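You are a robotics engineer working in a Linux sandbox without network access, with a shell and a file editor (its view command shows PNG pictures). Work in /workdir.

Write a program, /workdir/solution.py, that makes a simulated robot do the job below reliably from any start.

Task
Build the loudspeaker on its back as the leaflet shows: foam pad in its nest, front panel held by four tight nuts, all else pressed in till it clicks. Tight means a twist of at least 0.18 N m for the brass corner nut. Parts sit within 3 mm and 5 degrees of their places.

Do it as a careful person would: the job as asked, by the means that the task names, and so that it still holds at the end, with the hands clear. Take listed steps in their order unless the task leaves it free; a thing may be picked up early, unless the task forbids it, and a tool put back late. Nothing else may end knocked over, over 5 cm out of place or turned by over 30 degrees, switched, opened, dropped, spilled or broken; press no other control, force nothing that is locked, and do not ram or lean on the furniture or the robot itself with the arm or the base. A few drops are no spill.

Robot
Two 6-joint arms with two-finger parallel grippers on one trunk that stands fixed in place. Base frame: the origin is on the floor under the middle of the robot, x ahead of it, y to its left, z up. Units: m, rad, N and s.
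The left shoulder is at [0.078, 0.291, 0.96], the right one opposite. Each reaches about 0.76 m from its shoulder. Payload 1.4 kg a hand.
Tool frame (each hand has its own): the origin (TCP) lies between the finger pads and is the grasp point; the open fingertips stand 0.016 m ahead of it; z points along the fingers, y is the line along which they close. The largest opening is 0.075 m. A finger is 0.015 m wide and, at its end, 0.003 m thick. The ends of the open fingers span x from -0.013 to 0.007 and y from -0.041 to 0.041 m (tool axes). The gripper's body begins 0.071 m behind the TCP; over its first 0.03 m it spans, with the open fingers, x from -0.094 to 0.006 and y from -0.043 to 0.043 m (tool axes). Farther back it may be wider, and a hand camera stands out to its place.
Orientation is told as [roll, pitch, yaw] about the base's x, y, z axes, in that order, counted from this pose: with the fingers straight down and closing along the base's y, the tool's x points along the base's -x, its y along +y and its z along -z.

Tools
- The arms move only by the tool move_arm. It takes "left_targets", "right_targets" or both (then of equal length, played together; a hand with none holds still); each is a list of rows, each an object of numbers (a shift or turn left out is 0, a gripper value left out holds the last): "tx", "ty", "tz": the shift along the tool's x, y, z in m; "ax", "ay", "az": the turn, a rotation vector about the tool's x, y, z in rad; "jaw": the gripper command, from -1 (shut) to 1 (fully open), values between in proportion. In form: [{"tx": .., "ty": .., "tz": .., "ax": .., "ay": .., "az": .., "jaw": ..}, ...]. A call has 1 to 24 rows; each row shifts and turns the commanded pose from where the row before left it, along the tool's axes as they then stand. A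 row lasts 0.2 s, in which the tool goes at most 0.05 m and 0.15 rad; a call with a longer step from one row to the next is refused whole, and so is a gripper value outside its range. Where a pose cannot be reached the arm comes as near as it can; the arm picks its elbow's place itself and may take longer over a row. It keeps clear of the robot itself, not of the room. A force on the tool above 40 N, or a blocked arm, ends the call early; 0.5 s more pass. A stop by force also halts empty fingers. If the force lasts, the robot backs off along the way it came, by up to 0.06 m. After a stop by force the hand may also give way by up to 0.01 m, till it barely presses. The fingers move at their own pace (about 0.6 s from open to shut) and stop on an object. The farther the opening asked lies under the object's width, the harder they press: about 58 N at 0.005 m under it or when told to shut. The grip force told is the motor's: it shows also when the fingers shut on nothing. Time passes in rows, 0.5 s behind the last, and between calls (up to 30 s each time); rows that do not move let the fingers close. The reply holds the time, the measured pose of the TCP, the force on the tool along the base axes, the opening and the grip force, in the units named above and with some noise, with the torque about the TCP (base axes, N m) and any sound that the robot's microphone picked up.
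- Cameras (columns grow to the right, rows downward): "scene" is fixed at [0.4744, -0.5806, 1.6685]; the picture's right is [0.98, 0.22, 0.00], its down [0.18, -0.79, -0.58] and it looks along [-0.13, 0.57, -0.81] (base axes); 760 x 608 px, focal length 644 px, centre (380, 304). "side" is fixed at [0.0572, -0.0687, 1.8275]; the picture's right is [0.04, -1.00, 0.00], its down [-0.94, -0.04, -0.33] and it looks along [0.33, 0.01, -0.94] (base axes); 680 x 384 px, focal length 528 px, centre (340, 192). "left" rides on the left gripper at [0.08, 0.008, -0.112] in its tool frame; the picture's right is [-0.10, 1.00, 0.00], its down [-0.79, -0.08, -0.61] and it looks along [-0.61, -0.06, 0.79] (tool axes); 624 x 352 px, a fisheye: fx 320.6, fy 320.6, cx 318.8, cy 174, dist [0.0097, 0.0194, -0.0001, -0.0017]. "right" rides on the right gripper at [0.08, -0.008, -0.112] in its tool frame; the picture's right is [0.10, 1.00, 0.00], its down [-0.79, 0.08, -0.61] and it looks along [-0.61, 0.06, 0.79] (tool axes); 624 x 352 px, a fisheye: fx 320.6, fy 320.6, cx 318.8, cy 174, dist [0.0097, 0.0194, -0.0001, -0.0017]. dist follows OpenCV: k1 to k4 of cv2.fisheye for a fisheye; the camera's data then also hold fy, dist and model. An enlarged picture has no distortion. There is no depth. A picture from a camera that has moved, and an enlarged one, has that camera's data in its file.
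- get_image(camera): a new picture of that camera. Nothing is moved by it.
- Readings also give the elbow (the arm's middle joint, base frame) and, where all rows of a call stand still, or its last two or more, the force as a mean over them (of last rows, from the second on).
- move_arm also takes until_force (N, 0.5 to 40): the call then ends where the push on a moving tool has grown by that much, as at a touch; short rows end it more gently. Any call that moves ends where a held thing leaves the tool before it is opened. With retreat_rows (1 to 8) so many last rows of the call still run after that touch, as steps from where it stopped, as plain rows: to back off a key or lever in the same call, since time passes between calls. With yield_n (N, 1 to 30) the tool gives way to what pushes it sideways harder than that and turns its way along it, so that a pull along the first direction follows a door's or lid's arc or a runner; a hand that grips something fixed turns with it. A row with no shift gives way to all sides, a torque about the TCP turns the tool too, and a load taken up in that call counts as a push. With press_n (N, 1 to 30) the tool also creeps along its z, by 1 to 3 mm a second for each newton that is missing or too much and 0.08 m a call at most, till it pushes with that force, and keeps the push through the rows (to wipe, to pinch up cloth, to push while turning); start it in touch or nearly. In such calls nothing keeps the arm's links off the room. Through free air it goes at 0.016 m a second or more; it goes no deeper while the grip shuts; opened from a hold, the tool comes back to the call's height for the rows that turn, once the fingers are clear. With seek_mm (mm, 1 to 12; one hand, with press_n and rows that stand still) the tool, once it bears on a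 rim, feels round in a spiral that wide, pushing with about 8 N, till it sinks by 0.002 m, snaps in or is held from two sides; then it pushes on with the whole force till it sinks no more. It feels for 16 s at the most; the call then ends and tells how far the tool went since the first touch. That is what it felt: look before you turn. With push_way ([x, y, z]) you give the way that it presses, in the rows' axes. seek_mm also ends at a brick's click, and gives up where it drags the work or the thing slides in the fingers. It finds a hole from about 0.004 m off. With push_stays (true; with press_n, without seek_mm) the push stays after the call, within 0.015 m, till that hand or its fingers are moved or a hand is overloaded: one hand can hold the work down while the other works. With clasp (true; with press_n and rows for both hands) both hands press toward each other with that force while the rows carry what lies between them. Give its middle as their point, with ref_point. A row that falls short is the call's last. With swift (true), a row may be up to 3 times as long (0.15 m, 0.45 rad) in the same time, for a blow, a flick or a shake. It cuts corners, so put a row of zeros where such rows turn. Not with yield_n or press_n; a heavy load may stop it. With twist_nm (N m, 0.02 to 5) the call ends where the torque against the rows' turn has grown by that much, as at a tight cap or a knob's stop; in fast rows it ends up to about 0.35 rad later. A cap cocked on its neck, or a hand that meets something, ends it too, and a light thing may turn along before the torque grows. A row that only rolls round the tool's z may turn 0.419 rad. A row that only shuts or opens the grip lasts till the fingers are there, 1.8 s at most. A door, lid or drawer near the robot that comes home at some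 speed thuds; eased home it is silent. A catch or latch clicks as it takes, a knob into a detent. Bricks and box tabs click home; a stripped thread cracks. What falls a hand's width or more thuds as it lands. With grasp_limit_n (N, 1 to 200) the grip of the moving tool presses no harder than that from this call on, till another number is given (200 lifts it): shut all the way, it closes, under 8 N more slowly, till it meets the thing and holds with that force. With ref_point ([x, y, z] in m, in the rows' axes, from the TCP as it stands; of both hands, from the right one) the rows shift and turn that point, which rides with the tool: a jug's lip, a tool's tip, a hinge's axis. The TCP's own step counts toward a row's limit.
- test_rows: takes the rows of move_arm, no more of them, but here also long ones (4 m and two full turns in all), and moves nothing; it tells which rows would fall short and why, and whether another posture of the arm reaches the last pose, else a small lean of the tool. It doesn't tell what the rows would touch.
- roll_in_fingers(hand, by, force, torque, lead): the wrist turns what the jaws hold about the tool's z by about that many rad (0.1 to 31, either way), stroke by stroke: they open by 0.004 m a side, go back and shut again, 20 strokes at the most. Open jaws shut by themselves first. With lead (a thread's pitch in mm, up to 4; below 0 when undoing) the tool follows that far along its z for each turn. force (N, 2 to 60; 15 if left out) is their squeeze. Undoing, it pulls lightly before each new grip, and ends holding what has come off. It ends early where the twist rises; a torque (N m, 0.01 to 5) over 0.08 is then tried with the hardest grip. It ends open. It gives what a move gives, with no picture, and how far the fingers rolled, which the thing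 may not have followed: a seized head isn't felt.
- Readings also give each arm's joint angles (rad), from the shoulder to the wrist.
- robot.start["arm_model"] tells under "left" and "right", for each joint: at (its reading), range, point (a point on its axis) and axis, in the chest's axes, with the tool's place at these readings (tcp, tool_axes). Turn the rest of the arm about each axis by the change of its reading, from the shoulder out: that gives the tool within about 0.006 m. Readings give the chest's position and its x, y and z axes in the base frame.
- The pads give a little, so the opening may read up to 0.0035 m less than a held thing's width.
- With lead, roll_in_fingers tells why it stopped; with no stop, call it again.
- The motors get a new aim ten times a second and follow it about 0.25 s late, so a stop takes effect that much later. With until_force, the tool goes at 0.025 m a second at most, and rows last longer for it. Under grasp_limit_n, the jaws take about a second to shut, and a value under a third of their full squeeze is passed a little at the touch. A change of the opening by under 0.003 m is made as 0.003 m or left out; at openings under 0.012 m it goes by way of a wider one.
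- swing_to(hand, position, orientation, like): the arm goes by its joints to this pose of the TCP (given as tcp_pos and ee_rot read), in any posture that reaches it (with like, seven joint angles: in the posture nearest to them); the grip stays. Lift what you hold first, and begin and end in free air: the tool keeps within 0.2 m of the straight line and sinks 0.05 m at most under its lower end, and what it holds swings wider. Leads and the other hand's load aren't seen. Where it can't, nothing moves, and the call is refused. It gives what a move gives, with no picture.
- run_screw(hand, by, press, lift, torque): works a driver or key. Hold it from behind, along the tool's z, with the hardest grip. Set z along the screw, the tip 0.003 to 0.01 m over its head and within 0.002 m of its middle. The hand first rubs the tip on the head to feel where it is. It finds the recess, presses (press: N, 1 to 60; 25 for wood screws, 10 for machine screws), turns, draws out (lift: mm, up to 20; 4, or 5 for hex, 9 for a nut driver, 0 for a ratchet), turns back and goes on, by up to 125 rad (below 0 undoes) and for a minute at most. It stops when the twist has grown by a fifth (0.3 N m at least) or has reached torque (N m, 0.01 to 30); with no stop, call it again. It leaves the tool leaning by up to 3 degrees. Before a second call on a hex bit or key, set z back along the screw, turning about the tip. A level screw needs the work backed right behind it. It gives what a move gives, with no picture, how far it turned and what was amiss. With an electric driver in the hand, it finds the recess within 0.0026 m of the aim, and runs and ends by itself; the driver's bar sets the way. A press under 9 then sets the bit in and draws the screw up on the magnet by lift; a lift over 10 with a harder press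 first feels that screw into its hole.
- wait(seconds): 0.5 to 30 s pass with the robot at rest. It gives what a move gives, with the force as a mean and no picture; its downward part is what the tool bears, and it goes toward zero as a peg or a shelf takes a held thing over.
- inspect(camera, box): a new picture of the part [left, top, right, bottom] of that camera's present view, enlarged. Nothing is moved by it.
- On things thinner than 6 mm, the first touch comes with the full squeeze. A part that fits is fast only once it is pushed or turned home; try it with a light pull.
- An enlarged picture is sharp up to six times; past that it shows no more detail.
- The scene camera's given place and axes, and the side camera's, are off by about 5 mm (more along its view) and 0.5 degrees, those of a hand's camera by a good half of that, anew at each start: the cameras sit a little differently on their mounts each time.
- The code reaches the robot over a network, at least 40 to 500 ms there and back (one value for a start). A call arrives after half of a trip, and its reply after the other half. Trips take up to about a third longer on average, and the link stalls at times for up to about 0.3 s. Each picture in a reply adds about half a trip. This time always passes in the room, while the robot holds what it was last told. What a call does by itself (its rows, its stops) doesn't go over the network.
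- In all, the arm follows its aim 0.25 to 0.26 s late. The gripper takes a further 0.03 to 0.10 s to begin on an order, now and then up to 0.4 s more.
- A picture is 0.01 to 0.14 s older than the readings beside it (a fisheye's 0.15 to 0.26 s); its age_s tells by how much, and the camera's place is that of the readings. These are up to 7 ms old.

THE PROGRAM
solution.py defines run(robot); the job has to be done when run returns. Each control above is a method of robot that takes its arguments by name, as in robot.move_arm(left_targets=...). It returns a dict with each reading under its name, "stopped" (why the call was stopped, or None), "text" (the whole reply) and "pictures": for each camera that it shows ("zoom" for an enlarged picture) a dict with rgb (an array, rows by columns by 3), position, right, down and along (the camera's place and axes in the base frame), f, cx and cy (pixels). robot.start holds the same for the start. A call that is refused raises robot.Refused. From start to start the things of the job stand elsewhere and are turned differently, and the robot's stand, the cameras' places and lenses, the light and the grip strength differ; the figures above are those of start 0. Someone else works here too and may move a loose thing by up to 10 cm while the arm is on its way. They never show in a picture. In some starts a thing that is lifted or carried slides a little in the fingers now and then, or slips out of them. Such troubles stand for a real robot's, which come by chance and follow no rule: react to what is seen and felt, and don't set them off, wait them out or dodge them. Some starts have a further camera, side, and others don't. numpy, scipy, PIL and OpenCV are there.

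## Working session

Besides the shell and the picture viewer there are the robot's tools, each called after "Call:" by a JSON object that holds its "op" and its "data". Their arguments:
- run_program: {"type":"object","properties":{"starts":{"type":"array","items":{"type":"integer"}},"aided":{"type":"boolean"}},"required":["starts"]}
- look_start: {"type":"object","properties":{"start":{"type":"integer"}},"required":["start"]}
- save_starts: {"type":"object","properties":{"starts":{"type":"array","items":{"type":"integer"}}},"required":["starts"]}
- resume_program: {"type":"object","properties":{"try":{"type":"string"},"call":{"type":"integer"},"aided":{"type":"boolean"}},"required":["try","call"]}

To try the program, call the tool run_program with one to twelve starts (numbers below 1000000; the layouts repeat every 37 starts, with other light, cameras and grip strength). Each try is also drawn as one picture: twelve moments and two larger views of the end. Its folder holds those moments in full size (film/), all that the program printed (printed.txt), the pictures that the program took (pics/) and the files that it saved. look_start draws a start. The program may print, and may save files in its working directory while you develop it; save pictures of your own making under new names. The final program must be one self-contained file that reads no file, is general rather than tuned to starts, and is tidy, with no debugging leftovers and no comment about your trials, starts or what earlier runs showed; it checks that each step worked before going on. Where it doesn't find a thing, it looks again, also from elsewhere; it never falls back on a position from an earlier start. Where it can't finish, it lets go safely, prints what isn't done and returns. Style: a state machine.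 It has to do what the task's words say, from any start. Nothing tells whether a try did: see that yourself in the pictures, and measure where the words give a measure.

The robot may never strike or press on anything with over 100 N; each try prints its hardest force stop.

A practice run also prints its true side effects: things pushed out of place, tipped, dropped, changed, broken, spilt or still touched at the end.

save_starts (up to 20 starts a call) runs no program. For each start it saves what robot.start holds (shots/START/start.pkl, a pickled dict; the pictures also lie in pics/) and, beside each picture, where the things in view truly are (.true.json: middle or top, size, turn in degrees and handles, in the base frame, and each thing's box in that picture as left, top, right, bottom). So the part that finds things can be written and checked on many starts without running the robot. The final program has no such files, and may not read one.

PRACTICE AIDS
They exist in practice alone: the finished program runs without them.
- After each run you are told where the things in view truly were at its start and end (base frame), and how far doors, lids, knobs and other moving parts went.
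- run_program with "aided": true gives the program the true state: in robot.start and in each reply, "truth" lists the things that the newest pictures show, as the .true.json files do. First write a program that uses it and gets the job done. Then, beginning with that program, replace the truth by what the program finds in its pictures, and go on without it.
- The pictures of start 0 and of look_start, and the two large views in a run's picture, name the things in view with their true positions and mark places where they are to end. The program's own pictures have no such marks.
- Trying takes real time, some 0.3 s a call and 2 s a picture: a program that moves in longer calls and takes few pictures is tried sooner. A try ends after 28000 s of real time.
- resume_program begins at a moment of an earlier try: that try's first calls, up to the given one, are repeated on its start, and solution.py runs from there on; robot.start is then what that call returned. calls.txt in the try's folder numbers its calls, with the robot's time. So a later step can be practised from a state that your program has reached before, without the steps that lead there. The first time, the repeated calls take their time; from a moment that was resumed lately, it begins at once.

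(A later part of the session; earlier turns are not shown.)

Call:
{"op": "run_program", "data": {"starts": [193,194,195,196,197,198,199,200,201,202,203,204]}}

```text
start 193: the program ran to its end; ended at 2125 s after 1115 calls; force stops 0; side effects: none; picture: runs/058_start193/film.png
truly, at the start (base frame, m): yellow foam pad middle [0.501, 0.419, 0.784], turned -90.0 degrees; cream front panel middle [0.426, 0.272, 0.789], turned -90.0 degrees; green crossover board middle [0.304, 0.428, 0.785], turned 158.0 degrees; blue capacitor middle [0.398, 0.459, 0.779], turned -73.0 degrees; brass corner nut middle [0.321, -0.036, 0.776], turned -90.0 degrees; brass corner nut middle [0.321, -0.094, 0.776], turned -90.0 degrees; brass corner nut middle [0.321, -0.152, 0.776], turned -90.0 degrees; brass corner nut middle [0.292, -0.211, 0.776], turned -135.0 degrees; woofer middle [0.506, -0.066, 0.803], turned -90.0 degrees; silver trim ring middle [0.506, -0.206, 0.775], turned -90.0 degrees; tweeter middle [0.461, -0.284, 0.786], turned 11.0 degrees; grey port tube middle [0.392, -0.243, 0.785], turned -91.0 degrees; grey port tube middle [0.355, -0.075, 0.785], turned 96.0 degrees; speaker cabinet middle [0.426, 0.094, 0.823], turned -90.0 degrees; speaker work board middle [0.426, 0.094, 0.773], turned -90.0 degrees; loudspeaker leaflet middle [0.689, 0.016, 0.893], turned -90.0 degrees
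truly, at the end (base frame, m): yellow foam pad middle [0.378, 0.096, 0.794], turned -92.0 degrees; cream front panel middle [0.423, 0.096, 0.86], turned -92.0 degrees; green crossover board middle [0.476, 0.094, 0.795], turned -91.0 degrees; blue capacitor middle [0.476, 0.075, 0.801], turned 73.0 degrees; brass corner nut middle [0.326, 0.041, 0.87], turned 119.0 degrees; brass corner nut middle [0.523, 0.15, 0.87], turned -76.0 degrees; brass corner nut middle [0.329, 0.155, 0.87], turned 99.0 degrees; brass corner nut middle [0.519, 0.036, 0.87], turned -107.0 degrees; woofer middle [0.388, 0.097, 0.856], turned -62.0 degrees; silver trim ring middle [0.388, 0.097, 0.873], turned -31.0 degrees; tweeter middle [0.493, 0.094, 0.865], turned 54.0 degrees; grey port tube middle [0.462, 0.139, 0.855], turned -130.0 degrees; grey port tube middle [0.459, 0.051, 0.855], turned -55.0 degrees
truly, parts that move: lighter trigger slides from 0 (shut) to 3 (open) mm: -0 at the start, -0 to -0 on the way, -0 at the end; music box lid turns from 0 (shut) to 100 (open) degrees: -0 at the start, -0 to -0 on the way, -0 at the end
nut: stopped in row 5 (left hand): the held thing left the tool; the commanded pose is now the measured one
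The loudspeaker is built.

start 194: the program ran to its end; ended at 2149 s after 1159 calls; force stops 0; side effects: none; picture: runs/058_start194/film.png
truly, at the start (base frame, m): yellow foam pad middle [0.551, 0.369, 0.784], turned -90.0 degrees; cream front panel middle [0.476, 0.222, 0.789], turned -90.0 degrees; green crossover board middle [0.328, 0.405, 0.785], turned -125.0 degrees; blue capacitor middle [0.425, 0.412, 0.779], turned -42.0 degrees; brass corner nut middle [0.371, -0.086, 0.776], turned -90.0 degrees; brass corner nut middle [0.371, -0.144, 0.776], turned -90.0 degrees; brass corner nut middle [0.371, -0.202, 0.776], turned -90.0 degrees; brass corner nut middle [0.371, -0.26, 0.776], turned -90.0 degrees; woofer middle [0.556, -0.116, 0.803], turned -90.0 degrees; silver trim ring middle [0.556, -0.256, 0.775], turned -90.0 degrees; tweeter middle [0.366, -0.305, 0.786], turned 125.0 degrees; grey port tube middle [0.404, -0.144, 0.785], turned -117.0 degrees; grey port tube middle [0.58, -0.324, 0.785], turned -3.0 degrees; speaker cabinet middle [0.476, 0.044, 0.823], turned -90.0 degrees; speaker work board middle [0.476, 0.044, 0.773], turned -90.0 degrees
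truly, at the end (base frame, m): yellow foam pad middle [0.425, 0.042, 0.794], turned -89.0 degrees; cream front panel middle [0.471, 0.044, 0.86], turned -89.0 degrees; green crossover board middle [0.523, 0.045, 0.795], turned -89.0 degrees; blue capacitor middle [0.523, 0.026, 0.801], turned 45.0 degrees; brass corner nut middle [0.375, -0.015, 0.87], turned -89.0 degrees; brass corner nut middle [0.567, 0.102, 0.87], turned -101.0 degrees; brass corner nut middle [0.373, 0.099, 0.87], turned -66.0 degrees; brass corner nut middle [0.569, -0.011, 0.87], turned 59.0 degrees; woofer middle [0.435, 0.044, 0.856], turned -59.0 degrees; silver trim ring middle [0.435, 0.044, 0.873], turned -44.0 degrees; tweeter middle [0.541, 0.045, 0.865], turned 170.0 degrees; grey port tube middle [0.509, 0.001, 0.855], turned -158.0 degrees; grey port tube middle [0.507, 0.089, 0.855], turned -83.0 degrees
truly, parts that move: lighter trigger slides from 0 (shut) to 3 (open) mm: -0 at the start, -0 to -0 on the way, -0 at the end; music box lid turns from 0 (shut) to 100 (open) degrees: -0 at the start, -0 to -0 on the way, -0 at the end; coffee mill crank turns from 0 (shut) to 360 (open) degrees: 0 at the start, 0 to 0 on the way, 0 at the end
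The loudspeaker is built.

start 195: the program ran to its end; ended at 2317 s after 1267 calls; force stops 0; side effects: none; picture: runs/058_start195/film.png
truly, at the start (base frame, m): yellow foam pad middle [0.551, 0.269, 0.784], turned -90.0 degrees; cream front panel middle [0.476, 0.122, 0.789], turned -90.0 degrees; green crossover board middle [0.336, 0.301, 0.785], turned 78.0 degrees; blue capacitor middle [0.328, 0.211, 0.779], turned -33.0 degrees; brass corner nut middle [0.371, -0.161, 0.776], turned 164.0 degrees; brass corner nut middle [0.371, -0.244, 0.776], turned -90.0 degrees; brass corner nut middle [0.371, -0.302, 0.776], turned -90.0 degrees; brass corner nut middle [0.371, -0.36, 0.776], turned -90.0 degrees; woofer middle [0.556, -0.216, 0.803], turned -90.0 degrees; silver trim ring middle [0.556, -0.356, 0.775], turned -90.0 degrees; tweeter middle [0.33, -0.005, 0.786], turned -91.0 degrees; grey port tube middle [0.448, -0.271, 0.79], turned -90.0 degrees; grey port tube middle [0.495, -0.448, 0.78], turned -78.0 degrees; speaker cabinet middle [0.476, -0.056, 0.823], turned -90.0 degrees; speaker work board middle [0.476, -0.056, 0.773], turned -90.0 degrees
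truly, at the end (base frame, m): yellow foam pad middle [0.434, -0.061, 0.794], turned -94.0 degrees; cream front panel middle [0.477, -0.063, 0.86], turned -95.0 degrees; green crossover board middle [0.529, -0.067, 0.795], turned -95.0 degrees; blue capacitor middle [0.528, -0.086, 0.801], turned 130.0 degrees; brass corner nut middle [0.377, -0.112, 0.87], turned -15.0 degrees; brass corner nut middle [0.579, -0.013, 0.87], turned -92.0 degrees; brass corner nut middle [0.385, 0.001, 0.87], turned 156.0 degrees; brass corner nut middle [0.57, -0.127, 0.87], turned 76.0 degrees; woofer middle [0.441, -0.06, 0.856], turned 160.0 degrees; silver trim ring middle [0.441, -0.06, 0.873], turned -92.0 degrees; tweeter middle [0.547, -0.068, 0.865], turned 40.0 degrees; grey port tube middle [0.51, -0.11, 0.855], turned -67.0 degrees; grey port tube middle [0.518, -0.022, 0.855], turned -117.0 degrees
truly, parts that move: lighter trigger slides from 0 (shut) to 3 (open) mm: -0 at the start, -0 to -0 on the way, -0 at the end; music box lid turns from 0 (shut) to 100 (open) degrees: -0 at the start, -0 to -0 on the way, -0 at the end
nut: something is in the hand's way
nut: a pose is out of the arm's reach
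The loudspeaker is built.

start 196: the program ran to its end; ended at 928 s after 583 calls; force stops 0; side effects: none; picture: runs/058_start196/film.png
truly, at the start (base frame, m): yellow foam pad middle [0.601, 0.369, 0.784], turned -90.0 degrees; cream front panel middle [0.526, 0.222, 0.789], turned -90.0 degrees; green crossover board middle [0.379, 0.425, 0.785], turned 92.0 degrees; blue capacitor middle [0.376, 0.145, 0.779], turned -79.0 degrees; brass corner nut middle [0.421, -0.086, 0.776], turned -90.0 degrees; brass corner nut middle [0.421, -0.144, 0.776], turned -90.0 degrees; brass corner nut middle [0.421, -0.202, 0.776], turned -90.0 degrees; brass corner nut middle [0.421, -0.26, 0.776], turned -90.0 degrees; woofer middle [0.606, -0.116, 0.803], turned -90.0 degrees; silver trim ring middle [0.606, -0.256, 0.775], turned -90.0 degrees; tweeter middle [0.471, -0.071, 0.786], turned -70.0 degrees; grey port tube middle [0.383, -0.32, 0.784], turned -162.0 degrees; grey port tube middle [0.449, -0.164, 0.784], turned -156.0 degrees; speaker cabinet middle [0.526, 0.044, 0.823], turned -90.0 degrees; speaker work board middle [0.526, 0.044, 0.773], turned -90.0 degrees
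truly, at the end (base frame, m): yellow foam pad middle [0.6, 0.369, 0.784], turned -90.0 degrees; cream front panel middle [0.525, 0.222, 0.789], turned -90.0 degrees; green crossover board middle [0.497, 0.045, 0.795], turned -89.0 degrees; blue capacitor middle [0.157, 0.063, 0.054], turned -96.0 degrees; brass corner nut middle [0.421, -0.086, 0.776], turned -90.0 degrees; brass corner nut middle [0.421, -0.144, 0.776], turned -90.0 degrees; brass corner nut middle [0.421, -0.202, 0.776], turned -90.0 degrees; brass corner nut middle [0.421, -0.26, 0.776], turned -90.0 degrees; woofer middle [0.606, -0.116, 0.803], turned -90.0 degrees; silver trim ring middle [0.606, -0.256, 0.775], turned -90.0 degrees; tweeter middle [0.471, -0.071, 0.786], turned -70.0 degrees; grey port tube middle [0.424, -0.391, 0.779], turned -143.0 degrees; grey port tube middle [0.448, -0.164, 0.784], turned -158.0 degrees
truly, parts that move: brown carton front bottom flap turns from 90 (shut) to 0 (open) degrees: 0 at the start, 0 to 0 on the way, 0 at the end; lighter trigger slides from 0 (shut) to 3 (open) mm: -0 at the start, -0 to -0 on the way, -0 at the end; music box lid turns from 0 (shut) to 100 (open) degrees: -0 at the start, -0 to -0 on the way, -0 at the end; brown carton left bottom flap turns from 90 (shut) to 0 (open) degrees: 0 at the start, 0 to 0 on the way, 0 at the end
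capacitor: stopped in row 7 (left hand): the held thing left the tool; the commanded pose is now the measured one
Not done: capacitor, foam, panel, nut, nut, nut, nut, tube, tube, tweeter, woofer, ring (stopped in row 7 (left hand): the held thing left the tool; the commanded pose is now the measured one)

start 197: the program ran to its end; ended at 2483 s after 1296 calls; force stops 0; side effects: none; picture: runs/058_start197/film.png
truly, at the start (base frame, m): yellow foam pad middle [0.601, 0.369, 0.784], turned -90.0 degrees; cream front panel middle [0.526, 0.222, 0.789], turned -90.0 degrees; green crossover board middle [0.444, 0.422, 0.785], turned 114.0 degrees; blue capacitor middle [0.496, 0.413, 0.779], turned -19.0 degrees; brass corner nut middle [0.421, -0.086, 0.776], turned -90.0 degrees; brass corner nut middle [0.421, -0.144, 0.776], turned -90.0 degrees; brass corner nut middle [0.421, -0.202, 0.776], turned -90.0 degrees; brass corner nut middle [0.394, -0.251, 0.776], turned -7.0 degrees; woofer middle [0.606, -0.116, 0.803], turned -90.0 degrees; silver trim ring middle [0.606, -0.256, 0.775], turned -90.0 degrees; tweeter middle [0.469, -0.065, 0.786], turned -67.0 degrees; grey port tube middle [0.499, -0.271, 0.785], turned -3.0 degrees; grey port tube middle [0.484, -0.371, 0.773], turned -172.0 degrees; speaker cabinet middle [0.526, 0.044, 0.823], turned -90.0 degrees; speaker work board middle [0.526, 0.044, 0.773], turned -90.0 degrees
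truly, at the end (base frame, m): yellow foam pad middle [0.475, 0.042, 0.794], turned 85.0 degrees; cream front panel middle [0.521, 0.04, 0.86], turned -95.0 degrees; green crossover board middle [0.573, 0.036, 0.795], turned -95.0 degrees; blue capacitor middle [0.572, 0.017, 0.801], turned 25.0 degrees; brass corner nut middle [0.42, -0.009, 0.87], turned -173.0 degrees; brass corner nut middle [0.623, 0.089, 0.87], turned -108.0 degrees; brass corner nut middle [0.429, 0.104, 0.87], turned -72.0 degrees; brass corner nut middle [0.614, -0.025, 0.87], turned -6.0 degrees; woofer middle [0.675, -0.043, 0.803], turned -87.0 degrees; silver trim ring middle [0.606, -0.256, 0.775], turned -90.0 degrees; tweeter middle [0.591, 0.034, 0.865], turned -116.0 degrees; grey port tube middle [0.554, -0.007, 0.855], turned -101.0 degrees; grey port tube middle [0.561, 0.081, 0.855], turned -134.0 degrees
truly, parts that move: lighter trigger slides from 0 (shut) to 3 (open) mm: -0 at the start, -0 to -0 on the way, -0 at the end; music box lid turns from 0 (shut) to 100 (open) degrees: -0 at the start, -0 to -0 on the way, -0 at the end
Not done: woofer, ring (no way to take the woofer to its place)

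start 198: the program ran to its end; ended at 2440 s after 1171 calls; force stops 0; side effects: none; picture: runs/058_start198/film.png
truly, at the start (base frame, m): yellow foam pad middle [0.501, 0.319, 0.784], turned -90.0 degrees; cream front panel middle [0.426, 0.172, 0.789], turned -90.0 degrees; green crossover board middle [0.277, 0.331, 0.785], turned 135.0 degrees; blue capacitor middle [0.488, 0.368, 0.779], turned 177.0 degrees; brass corner nut middle [0.305, -0.102, 0.776], turned 32.0 degrees; brass corner nut middle [0.321, -0.194, 0.776], turned -90.0 degrees; brass corner nut middle [0.321, -0.252, 0.776], turned -90.0 degrees; brass corner nut middle [0.321, -0.31, 0.776], turned -90.0 degrees; woofer middle [0.506, -0.166, 0.803], turned -90.0 degrees; silver trim ring middle [0.506, -0.306, 0.775], turned -90.0 degrees; tweeter middle [0.282, -0.398, 0.781], turned -27.0 degrees; grey port tube middle [0.508, -0.399, 0.78], turned -90.0 degrees; grey port tube middle [0.418, -0.416, 0.773], turned -129.0 degrees; speaker cabinet middle [0.426, -0.006, 0.823], turned -90.0 degrees; speaker work board middle [0.426, -0.006, 0.773], turned -90.0 degrees; loudspeaker leaflet middle [0.678, -0.1, 0.893], turned -90.0 degrees
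truly, at the end (base frame, m): yellow foam pad middle [0.383, -0.004, 0.794], turned -91.0 degrees; cream front panel middle [0.427, -0.003, 0.86], turned -91.0 degrees; green crossover board middle [0.478, -0.005, 0.795], turned -91.0 degrees; blue capacitor middle [0.478, -0.024, 0.801], turned 70.0 degrees; brass corner nut middle [0.328, -0.059, 0.87], turned -107.0 degrees; brass corner nut middle [0.524, 0.052, 0.87], turned -57.0 degrees; brass corner nut middle [0.33, 0.055, 0.87], turned -44.0 degrees; brass corner nut middle [0.522, -0.062, 0.87], turned -63.0 degrees; woofer middle [0.391, -0.002, 0.856], turned 148.0 degrees; silver trim ring middle [0.391, -0.002, 0.873], turned -46.0 degrees; tweeter middle [0.497, -0.004, 0.865], turned 42.0 degrees; grey port tube middle [0.463, -0.048, 0.855], turned -53.0 degrees; grey port tube middle [0.465, 0.04, 0.855], turned -174.0 degrees; lighter trigger middle [0.565, 0.656, 0.788], slid to -0.0 (shut 0.0, open 0.003)
truly, parts that move: lighter trigger slides from 0 (shut) to 3 (open) mm: -0 at the start, -0 to -0 on the way, -0 at the end; coffee mill crank turns from 0 (shut) to 360 (open) degrees: 0 at the start, 0 to 0 on the way, 0 at the end; music box lid turns from 0 (shut) to 100 (open) degrees: -0 at the start, -0 to -0 on the way, -0 at the end
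The loudspeaker is built.

start 199: the program ran to its end; ended at 1909 s after 1040 calls; force stops 0; side effects: none; picture: runs/058_start199/film.png
truly, at the start (base frame, m): yellow foam pad middle [0.427, 0.399, 0.784], turned 29.0 degrees; cream front panel middle [0.376, 0.222, 0.789], turned -90.0 degrees; green crossover board middle [0.233, 0.423, 0.787], turned -98.0 degrees; blue capacitor middle [0.232, 0.245, 0.779], turned -52.0 degrees; brass corner nut middle [0.271, -0.086, 0.776], turned -90.0 degrees; brass corner nut middle [0.238, -0.132, 0.776], turned -42.0 degrees; brass corner nut middle [0.238, -0.183, 0.776], turned -104.0 degrees; brass corner nut middle [0.271, -0.26, 0.776], turned -90.0 degrees; woofer middle [0.456, -0.116, 0.803], turned -90.0 degrees; silver trim ring middle [0.456, -0.256, 0.775], turned -90.0 degrees; tweeter middle [0.275, -0.357, 0.775], turned 105.0 degrees; grey port tube middle [0.368, -0.396, 0.773], turned 92.0 degrees; grey port tube middle [0.337, -0.145, 0.784], turned -90.0 degrees; speaker cabinet middle [0.376, 0.044, 0.823], turned -90.0 degrees; speaker work board middle [0.376, 0.044, 0.773], turned -90.0 degrees; loudspeaker leaflet middle [0.628, -0.05, 0.893], turned -90.0 degrees
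truly, at the end (base frame, m): yellow foam pad middle [0.331, 0.046, 0.794], turned -89.0 degrees; cream front panel middle [0.378, 0.048, 0.86], turned -89.0 degrees; green crossover board middle [0.429, 0.049, 0.795], turned -88.0 degrees; blue capacitor middle [0.43, 0.03, 0.801], turned 61.0 degrees; brass corner nut middle [0.282, -0.012, 0.87], turned -96.0 degrees; brass corner nut middle [0.473, 0.107, 0.87], turned 19.0 degrees; brass corner nut middle [0.279, 0.102, 0.87], turned -98.0 degrees; brass corner nut middle [0.475, -0.007, 0.87], turned -60.0 degrees; woofer middle [0.342, 0.048, 0.856], turned -59.0 degrees; silver trim ring middle [0.342, 0.048, 0.873], turned -44.0 degrees; tweeter middle [0.448, 0.05, 0.865], turned -59.0 degrees; grey port tube middle [0.414, 0.093, 0.855], turned 140.0 degrees; grey port tube middle [0.416, 0.005, 0.855], turned 159.0 degrees; lighter trigger middle [0.516, 0.705, 0.788], slid to -0.0 (shut 0.0, open 0.003); coffee pot middle [0.57, -0.363, 0.805], turned 90.0 degrees
truly, parts that move: lighter trigger slides from 0 (shut) to 3 (open) mm: -0 at the start, -0 to -0 on the way, -0 at the end; music box lid turns from 0 (shut) to 100 (open) degrees: -0 at the start, -0 to -0 on the way, -0 at the end; coffee mill crank turns from 0 (shut) to 360 (open) degrees: 0 at the start, 0 to 0 on the way, 0 at the end
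The loudspeaker is built.

start 200: the program ran to its end; ended at 2214 s after 1214 calls; force stops 0; side effects: none; picture: runs/058_start200/film.png
truly, at the start (base frame, m): yellow foam pad middle [0.451, 0.319, 0.784], turned -90.0 degrees; cream front panel middle [0.376, 0.172, 0.789], turned -90.0 degrees; green crossover board middle [0.221, 0.354, 0.784], turned 21.0 degrees; blue capacitor middle [0.336, 0.287, 0.779], turned -154.0 degrees; brass corner nut middle [0.271, -0.136, 0.776], turned -90.0 degrees; brass corner nut middle [0.271, -0.194, 0.776], turned -90.0 degrees; brass corner nut middle [0.271, -0.252, 0.776], turned -90.0 degrees; brass corner nut middle [0.268, -0.307, 0.776], turned 175.0 degrees; woofer middle [0.456, -0.166, 0.803], turned -90.0 degrees; silver trim ring middle [0.456, -0.306, 0.775], turned -90.0 degrees; tweeter middle [0.348, -0.146, 0.786], turned -90.0 degrees; grey port tube middle [0.328, -0.305, 0.784], turned -143.0 degrees; grey port tube middle [0.303, -0.393, 0.78], turned -69.0 degrees; speaker cabinet middle [0.376, -0.006, 0.823], turned -90.0 degrees; speaker work board middle [0.376, -0.006, 0.773], turned -90.0 degrees; loudspeaker leaflet middle [0.64, -0.097, 0.893], turned -89.0 degrees
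truly, at the end (base frame, m): yellow foam pad middle [0.326, 0.002, 0.794], turned -87.0 degrees; cream front panel middle [0.373, 0.005, 0.86], turned -86.0 degrees; green crossover board middle [0.424, 0.007, 0.795], turned -86.0 degrees; blue capacitor middle [0.425, -0.012, 0.801], turned 34.0 degrees; brass corner nut middle [0.279, -0.059, 0.87], turned 125.0 degrees; brass corner nut middle [0.465, 0.067, 0.87], turned 72.0 degrees; brass corner nut middle [0.272, 0.055, 0.87], turned -43.0 degrees; brass corner nut middle [0.472, -0.047, 0.87], turned -171.0 degrees; woofer middle [0.337, 0.003, 0.856], turned -53.0 degrees; silver trim ring middle [0.337, 0.003, 0.873], turned -27.0 degrees; tweeter middle [0.442, 0.009, 0.865], turned 140.0 degrees; grey port tube middle [0.412, -0.037, 0.855], turned -125.0 degrees; grey port tube middle [0.407, 0.051, 0.855], turned 42.0 degrees; lighter trigger middle [0.515, 0.656, 0.788], slid to -0.0 (shut 0.0, open 0.003); candle lighter middle [0.513, 0.641, 0.772], turned -100.0 degrees; coffee pot middle [0.57, -0.413, 0.805], turned 90.0 degrees
truly, parts that move: lighter trigger slides from 0 (shut) to 3 (open) mm: -0 at the start, -0 to -0 on the way, -0 at the end
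foam: the foam does not go in
tube: stopped in row 4 (right hand): the held thing left the tool; the commanded pose is now the measured one
The loudspeaker is built.

start 201: the program ran to its end; ended at 2302 s after 1154 calls; force stops 0; side effects: none; picture: runs/058_start201/film.png
truly, at the start (base frame, m): yellow foam pad middle [0.501, 0.369, 0.784], turned -90.0 degrees; cream front panel middle [0.426, 0.222, 0.789], turned -90.0 degrees; green crossover board middle [0.392, 0.412, 0.785], turned -6.0 degrees; blue capacitor middle [0.502, 0.419, 0.779], turned 36.0 degrees; brass corner nut middle [0.321, -0.086, 0.776], turned -90.0 degrees; brass corner nut middle [0.321, -0.144, 0.776], turned -90.0 degrees; brass corner nut middle [0.321, -0.202, 0.776], turned -90.0 degrees; brass corner nut middle [0.291, -0.26, 0.776], turned 56.0 degrees; woofer middle [0.506, -0.116, 0.803], turned -90.0 degrees; silver trim ring middle [0.506, -0.256, 0.775], turned -90.0 degrees; tweeter middle [0.361, -0.262, 0.786], turned -141.0 degrees; grey port tube middle [0.356, -0.124, 0.784], turned -71.0 degrees; grey port tube middle [0.295, -0.314, 0.784], turned 125.0 degrees; speaker cabinet middle [0.426, 0.044, 0.823], turned -90.0 degrees; speaker work board middle [0.426, 0.044, 0.773], turned -90.0 degrees; loudspeaker leaflet middle [0.678, -0.05, 0.893], turned -90.0 degrees
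truly, at the end (base frame, m): yellow foam pad middle [0.356, 0.042, 0.794], turned -91.0 degrees; cream front panel middle [0.402, 0.041, 0.86], turned -91.0 degrees; green crossover board middle [0.454, 0.04, 0.795], turned -91.0 degrees; blue capacitor middle [0.454, 0.021, 0.801], turned 60.0 degrees; brass corner nut middle [0.304, -0.015, 0.87], turned -94.0 degrees; brass corner nut middle [0.5, 0.096, 0.87], turned -71.0 degrees; brass corner nut middle [0.306, 0.099, 0.87], turned -92.0 degrees; brass corner nut middle [0.498, -0.018, 0.87], turned -168.0 degrees; woofer middle [0.366, 0.042, 0.856], turned 164.0 degrees; silver trim ring middle [0.366, 0.042, 0.873], turned -30.0 degrees; tweeter middle [0.472, 0.04, 0.865], turned -112.0 degrees; grey port tube middle [0.438, -0.003, 0.855], turned 144.0 degrees; grey port tube middle [0.44, 0.085, 0.855], turned -70.0 degrees
truly, parts that move: lighter trigger slides from 0 (shut) to 3 (open) mm: -0 at the start, -0 to -0 on the way, -0 at the end; music box lid turns from 0 (shut) to 100 (open) degrees: -0 at the start, -0 to -0 on the way, -0 at the end
The loudspeaker is built.

start 202: the program ran to its end; ended at 2300 s after 1191 calls; force stops 0; side effects: none; picture: runs/058_start202/film.png
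truly, at the start (base frame, m): yellow foam pad middle [0.551, 0.319, 0.784], turned -90.0 degrees; cream front panel middle [0.476, 0.172, 0.789], turned -90.0 degrees; green crossover board middle [0.441, 0.367, 0.785], turned 74.0 degrees; blue capacitor middle [0.336, 0.238, 0.779], turned -38.0 degrees; brass corner nut middle [0.371, -0.136, 0.776], turned -90.0 degrees; brass corner nut middle [0.371, -0.194, 0.776], turned -90.0 degrees; brass corner nut middle [0.365, -0.234, 0.776], turned 81.0 degrees; brass corner nut middle [0.371, -0.31, 0.776], turned -90.0 degrees; woofer middle [0.556, -0.166, 0.803], turned -90.0 degrees; silver trim ring middle [0.556, -0.306, 0.775], turned -90.0 degrees; tweeter middle [0.413, -0.129, 0.786], turned -53.0 degrees; grey port tube middle [0.339, -0.346, 0.785], turned -137.0 degrees; grey port tube middle [0.434, -0.321, 0.785], turned 41.0 degrees; speaker cabinet middle [0.476, -0.006, 0.823], turned -90.0 degrees; speaker work board middle [0.476, -0.006, 0.773], turned -90.0 degrees; loudspeaker leaflet middle [0.728, -0.1, 0.893], turned -90.0 degrees
truly, at the end (base frame, m): yellow foam pad middle [0.423, -0.008, 0.794], turned -92.0 degrees; cream front panel middle [0.466, -0.008, 0.86], turned -92.0 degrees; green crossover board middle [0.519, -0.009, 0.795], turned -92.0 degrees; blue capacitor middle [0.518, -0.028, 0.801], turned 89.0 degrees; brass corner nut middle [0.368, -0.061, 0.87], turned 37.0 degrees; brass corner nut middle [0.566, 0.046, 0.87], turned -133.0 degrees; brass corner nut middle [0.372, 0.052, 0.87], turned -35.0 degrees; brass corner nut middle [0.562, -0.068, 0.87], turned 54.0 degrees; woofer middle [0.43, -0.007, 0.856], turned -62.0 degrees; silver trim ring middle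 [0.43, -0.007, 0.873], turned -46.0 degrees; tweeter middle [0.536, -0.01, 0.865], turned -55.0 degrees; grey port tube middle [0.505, 0.035, 0.855], turned -88.0 degrees; grey port tube middle [0.502, -0.053, 0.855], turned 171.0 degrees
truly, parts that move: lighter trigger slides from 0 (shut) to 3 (open) mm: -0 at the start, -0 to -0 on the way, -0 at the end; music box lid turns from 0 (shut) to 100 (open) degrees: -0 at the start, -0 to -0 on the way, -0 at the end
nut: the nut is not on its stud
The loudspeaker is built.

start 203: the program ran to its end; ended at 2052 s after 1121 calls; force stops 0; side effects: none; picture: runs/058_start203/film.png
truly, at the start (base frame, m): yellow foam pad middle [0.48, 0.349, 0.784], turned -45.0 degrees; cream front panel middle [0.426, 0.172, 0.789], turned -90.0 degrees; green crossover board middle [0.291, 0.351, 0.785], turned 85.0 degrees; blue capacitor middle [0.356, 0.317, 0.779], turned -76.0 degrees; brass corner nut middle [0.321, -0.136, 0.776], turned -90.0 degrees; brass corner nut middle [0.321, -0.194, 0.776], turned -90.0 degrees; brass corner nut middle [0.322, -0.244, 0.776], turned 138.0 degrees; brass corner nut middle [0.321, -0.31, 0.776], turned -90.0 degrees; woofer middle [0.506, -0.166, 0.803], turned -90.0 degrees; silver trim ring middle [0.506, -0.306, 0.775], turned -90.0 degrees; tweeter middle [0.398, -0.146, 0.786], turned -90.0 degrees; grey port tube middle [0.431, -0.37, 0.785], turned 88.0 degrees; grey port tube middle [0.479, -0.382, 0.785], turned -171.0 degrees; speaker cabinet middle [0.426, -0.006, 0.823], turned -90.0 degrees; speaker work board middle [0.426, -0.006, 0.773], turned -90.0 degrees; loudspeaker leaflet middle [0.678, -0.1, 0.893], turned -90.0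 degrees
truly, at the end (base frame, m): yellow foam pad middle [0.378, -0.005, 0.794], turned -89.0 degrees; cream front panel middle [0.423, -0.004, 0.86], turned -89.0 degrees; green crossover board middle [0.476, -0.003, 0.795], turned -89.0 degrees; blue capacitor middle [0.476, -0.022, 0.801], turned 151.0 degrees; brass corner nut middle [0.328, -0.062, 0.87], turned 104.0 degrees; brass corner nut middle [0.52, 0.054, 0.87], turned -58.0 degrees; brass corner nut middle [0.326, 0.052, 0.87], turned -170.0 degrees; brass corner nut middle [0.522, -0.06, 0.87], turned -114.0 degrees; woofer middle [0.387, -0.004, 0.856], turned -56.0 degrees; silver trim ring middle [0.387, -0.004, 0.873], turned -89.0 degrees; tweeter middle [0.493, -0.003, 0.865], turned 151.0 degrees; grey port tube middle [0.461, -0.047, 0.855], turned -171.0 degrees; grey port tube middle [0.46, 0.041, 0.855], turned -156.0 degrees; lighter trigger middle [0.565, 0.656, 0.788], slid to -0.0 (shut 0.0, open 0.003); candle lighter middle [0.563, 0.641, 0.772], turned -100.0 degrees
truly, parts that move: lighter trigger slides from 0 (shut) to 3 (open) mm: -0 at the start, -0 to -0 on the way, -0 at the end; music box lid turns from 0 (shut) to 100 (open) degrees: -0 at the start, -0 to -0 on the way, -0 at the end
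capacitor: stopped in row 1 (left hand): the held thing left the tool; the commanded pose is now the measured one
The loudspeaker is built.

start 204: the program ran to its end; ended at 2865 s after 1254 calls; force stops 0; side effects: none; picture: runs/058_start204/film.png
truly, at the start (base frame, m): yellow foam pad middle [0.451, 0.219, 0.784], turned -90.0 degrees; cream front panel middle [0.376, 0.072, 0.789], turned -90.0 degrees; green crossover board middle [0.303, 0.266, 0.785], turned -161.0 degrees; blue capacitor middle [0.406, 0.267, 0.779], turned -112.0 degrees; brass corner nut middle [0.271, -0.236, 0.776], turned -90.0 degrees; brass corner nut middle [0.271, -0.294, 0.776], turned -90.0 degrees; brass corner nut middle [0.269, -0.327, 0.776], turned 171.0 degrees; brass corner nut middle [0.271, -0.41, 0.776], turned -90.0 degrees; woofer middle [0.456, -0.266, 0.803], turned -90.0 degrees; silver trim ring middle [0.456, -0.406, 0.775], turned -90.0 degrees; tweeter middle [0.342, -0.468, 0.786], turned 2.0 degrees; grey port tube middle [0.429, -0.507, 0.778], turned -46.0 degrees; grey port tube middle [0.363, -0.406, 0.784], turned -71.0 degrees; speaker cabinet middle [0.376, -0.106, 0.823], turned -90.0 degrees; speaker work board middle [0.376, -0.106, 0.773], turned -90.0 degrees; loudspeaker leaflet middle [0.628, -0.2, 0.893], turned -90.0 degrees
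truly, at the end (base frame, m): yellow foam pad middle [0.328, -0.102, 0.794], turned -92.0 degrees; cream front panel middle [0.373, -0.103, 0.86], turned -92.0 degrees; green crossover board middle [0.426, -0.105, 0.795], turned -91.0 degrees; blue capacitor middle [0.425, -0.124, 0.801], turned 74.0 degrees; brass corner nut middle [0.275, -0.158, 0.87], turned -104.0 degrees; brass corner nut middle [0.473, -0.05, 0.87], turned 173.0 degrees; brass corner nut middle [0.279, -0.044, 0.87], turned -138.0 degrees; brass corner nut middle [0.469, -0.164, 0.87], turned -73.0 degrees; woofer middle [0.337, -0.102, 0.856], turned 148.0 degrees; silver trim ring middle [0.337, -0.102, 0.873], turned -62.0 degrees; tweeter middle [0.443, -0.105, 0.865], turned 60.0 degrees; grey port tube middle [0.412, -0.061, 0.855], turned 157.0 degrees; grey port tube middle [0.409, -0.149, 0.855], turned -127.0 degrees; lighter trigger middle [0.516, 0.555, 0.788], slid to -0.0 (shut 0.0, open 0.003); candle lighter middle [0.513, 0.541, 0.772], turned -100.0 degrees; coffee pot middle [0.57, -0.513, 0.805], turned 90.0 degrees
truly, parts that move: lighter trigger slides from 0 (shut) to 3 (open) mm: -0 at the start, -0 to -0 on the way, -0 at the end; brown carton front bottom flap turns from 90 (shut) to 0 (open) degrees: 0 at the start, 0 to 0 on the way, 0 at the end; brown carton back bottom flap turns from 90 (shut) to 0 (open) degrees: 0 at the start, 0 to 0 on the way, 0 at the end; coffee mill crank turns from 0 (shut) to 360 (open) degrees: 0 at the start, 0 to 0 on the way, 0 at the end
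foam: the foam does not go in
foam: the foam does not go in
foam: the foam does not go in
The loudspeaker is built.
```

```bash
cd /workdir; cp -r src src_058; cp solution.py solution_058.py.txt; ls runs/058_start196 runs/058_start196/pics | head -40; ls dev
```

```text
runs/058_start196:
calls.txt
film
film.png
pics
printed.txt
solution.py

runs/058_start196/pics:
000_left.json
000_left.png
000_right.json
000_right.png
000_scene.json
000_scene.png
000_side.json
000_side.png
006_scene.json
006_scene.png
007_side.json
007_side.png
010_zoom.json
010_zoom.png
012_zoom.json
012_zoom.png
014_zoom.json
014_zoom.png
017_zoom.json
017_zoom.png
019_zoom.json
019_zoom.png
022_zoom.json
022_zoom.png
024_zoom.json
024_zoom.png
027_zoom.json
027_zoom.png
029_zoom.json
029_zoom.png
033_zoom.json
__pycache__
ba.py
ba2.py
base.py
bs.py
c1.py
c2.py
c3.py
c4.py
cal1.py
cal2.py
collect.py
d24.py
e1.py
e2.py
e3.py
e4.py
e5.py
e60.py
e61.py
e62.py
ed.py
ev.py
exp.py
f1.py
fb.py
fd.py
fe.py
fk.py
foamx.py
fs.py
fs.sh
geo1.py
geo2.py
geo3.py
geo4.py
geo5.py
geo6.py
harness.py
ins.py
jobs.txt
lg
lib.py
m1.py
mc.py
mont.py
mv.py
names.py
nut1.py
pg.py
pk
pk2.py
poses.pkl
r1.py
r2.py
reach.py
sc
sl
slips.py
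ss.py
st.py
stiff.py
stub.py
sv.py
sv2.py
sv3.py
sv4.py
sv5.py
sv6.py
sv7.py
sw.py
t1.py
t10.py
t11.py
t12.py
t13.py
t14.py
t15.py
t16.py
t17.py
t18.py
t19.py
t2.py
t20.py
t21.py
t22.py
t23.py
t24.py
t3.py
t30.py
t31.py
t32.py
t33.py
t34.py
t4.py
t5.py
t50.py
t51.py
t52.py
t6.py
t7.py
t8.py
t9.py
tq
tu.py
tumble.py
vis.py
vis0.py
```

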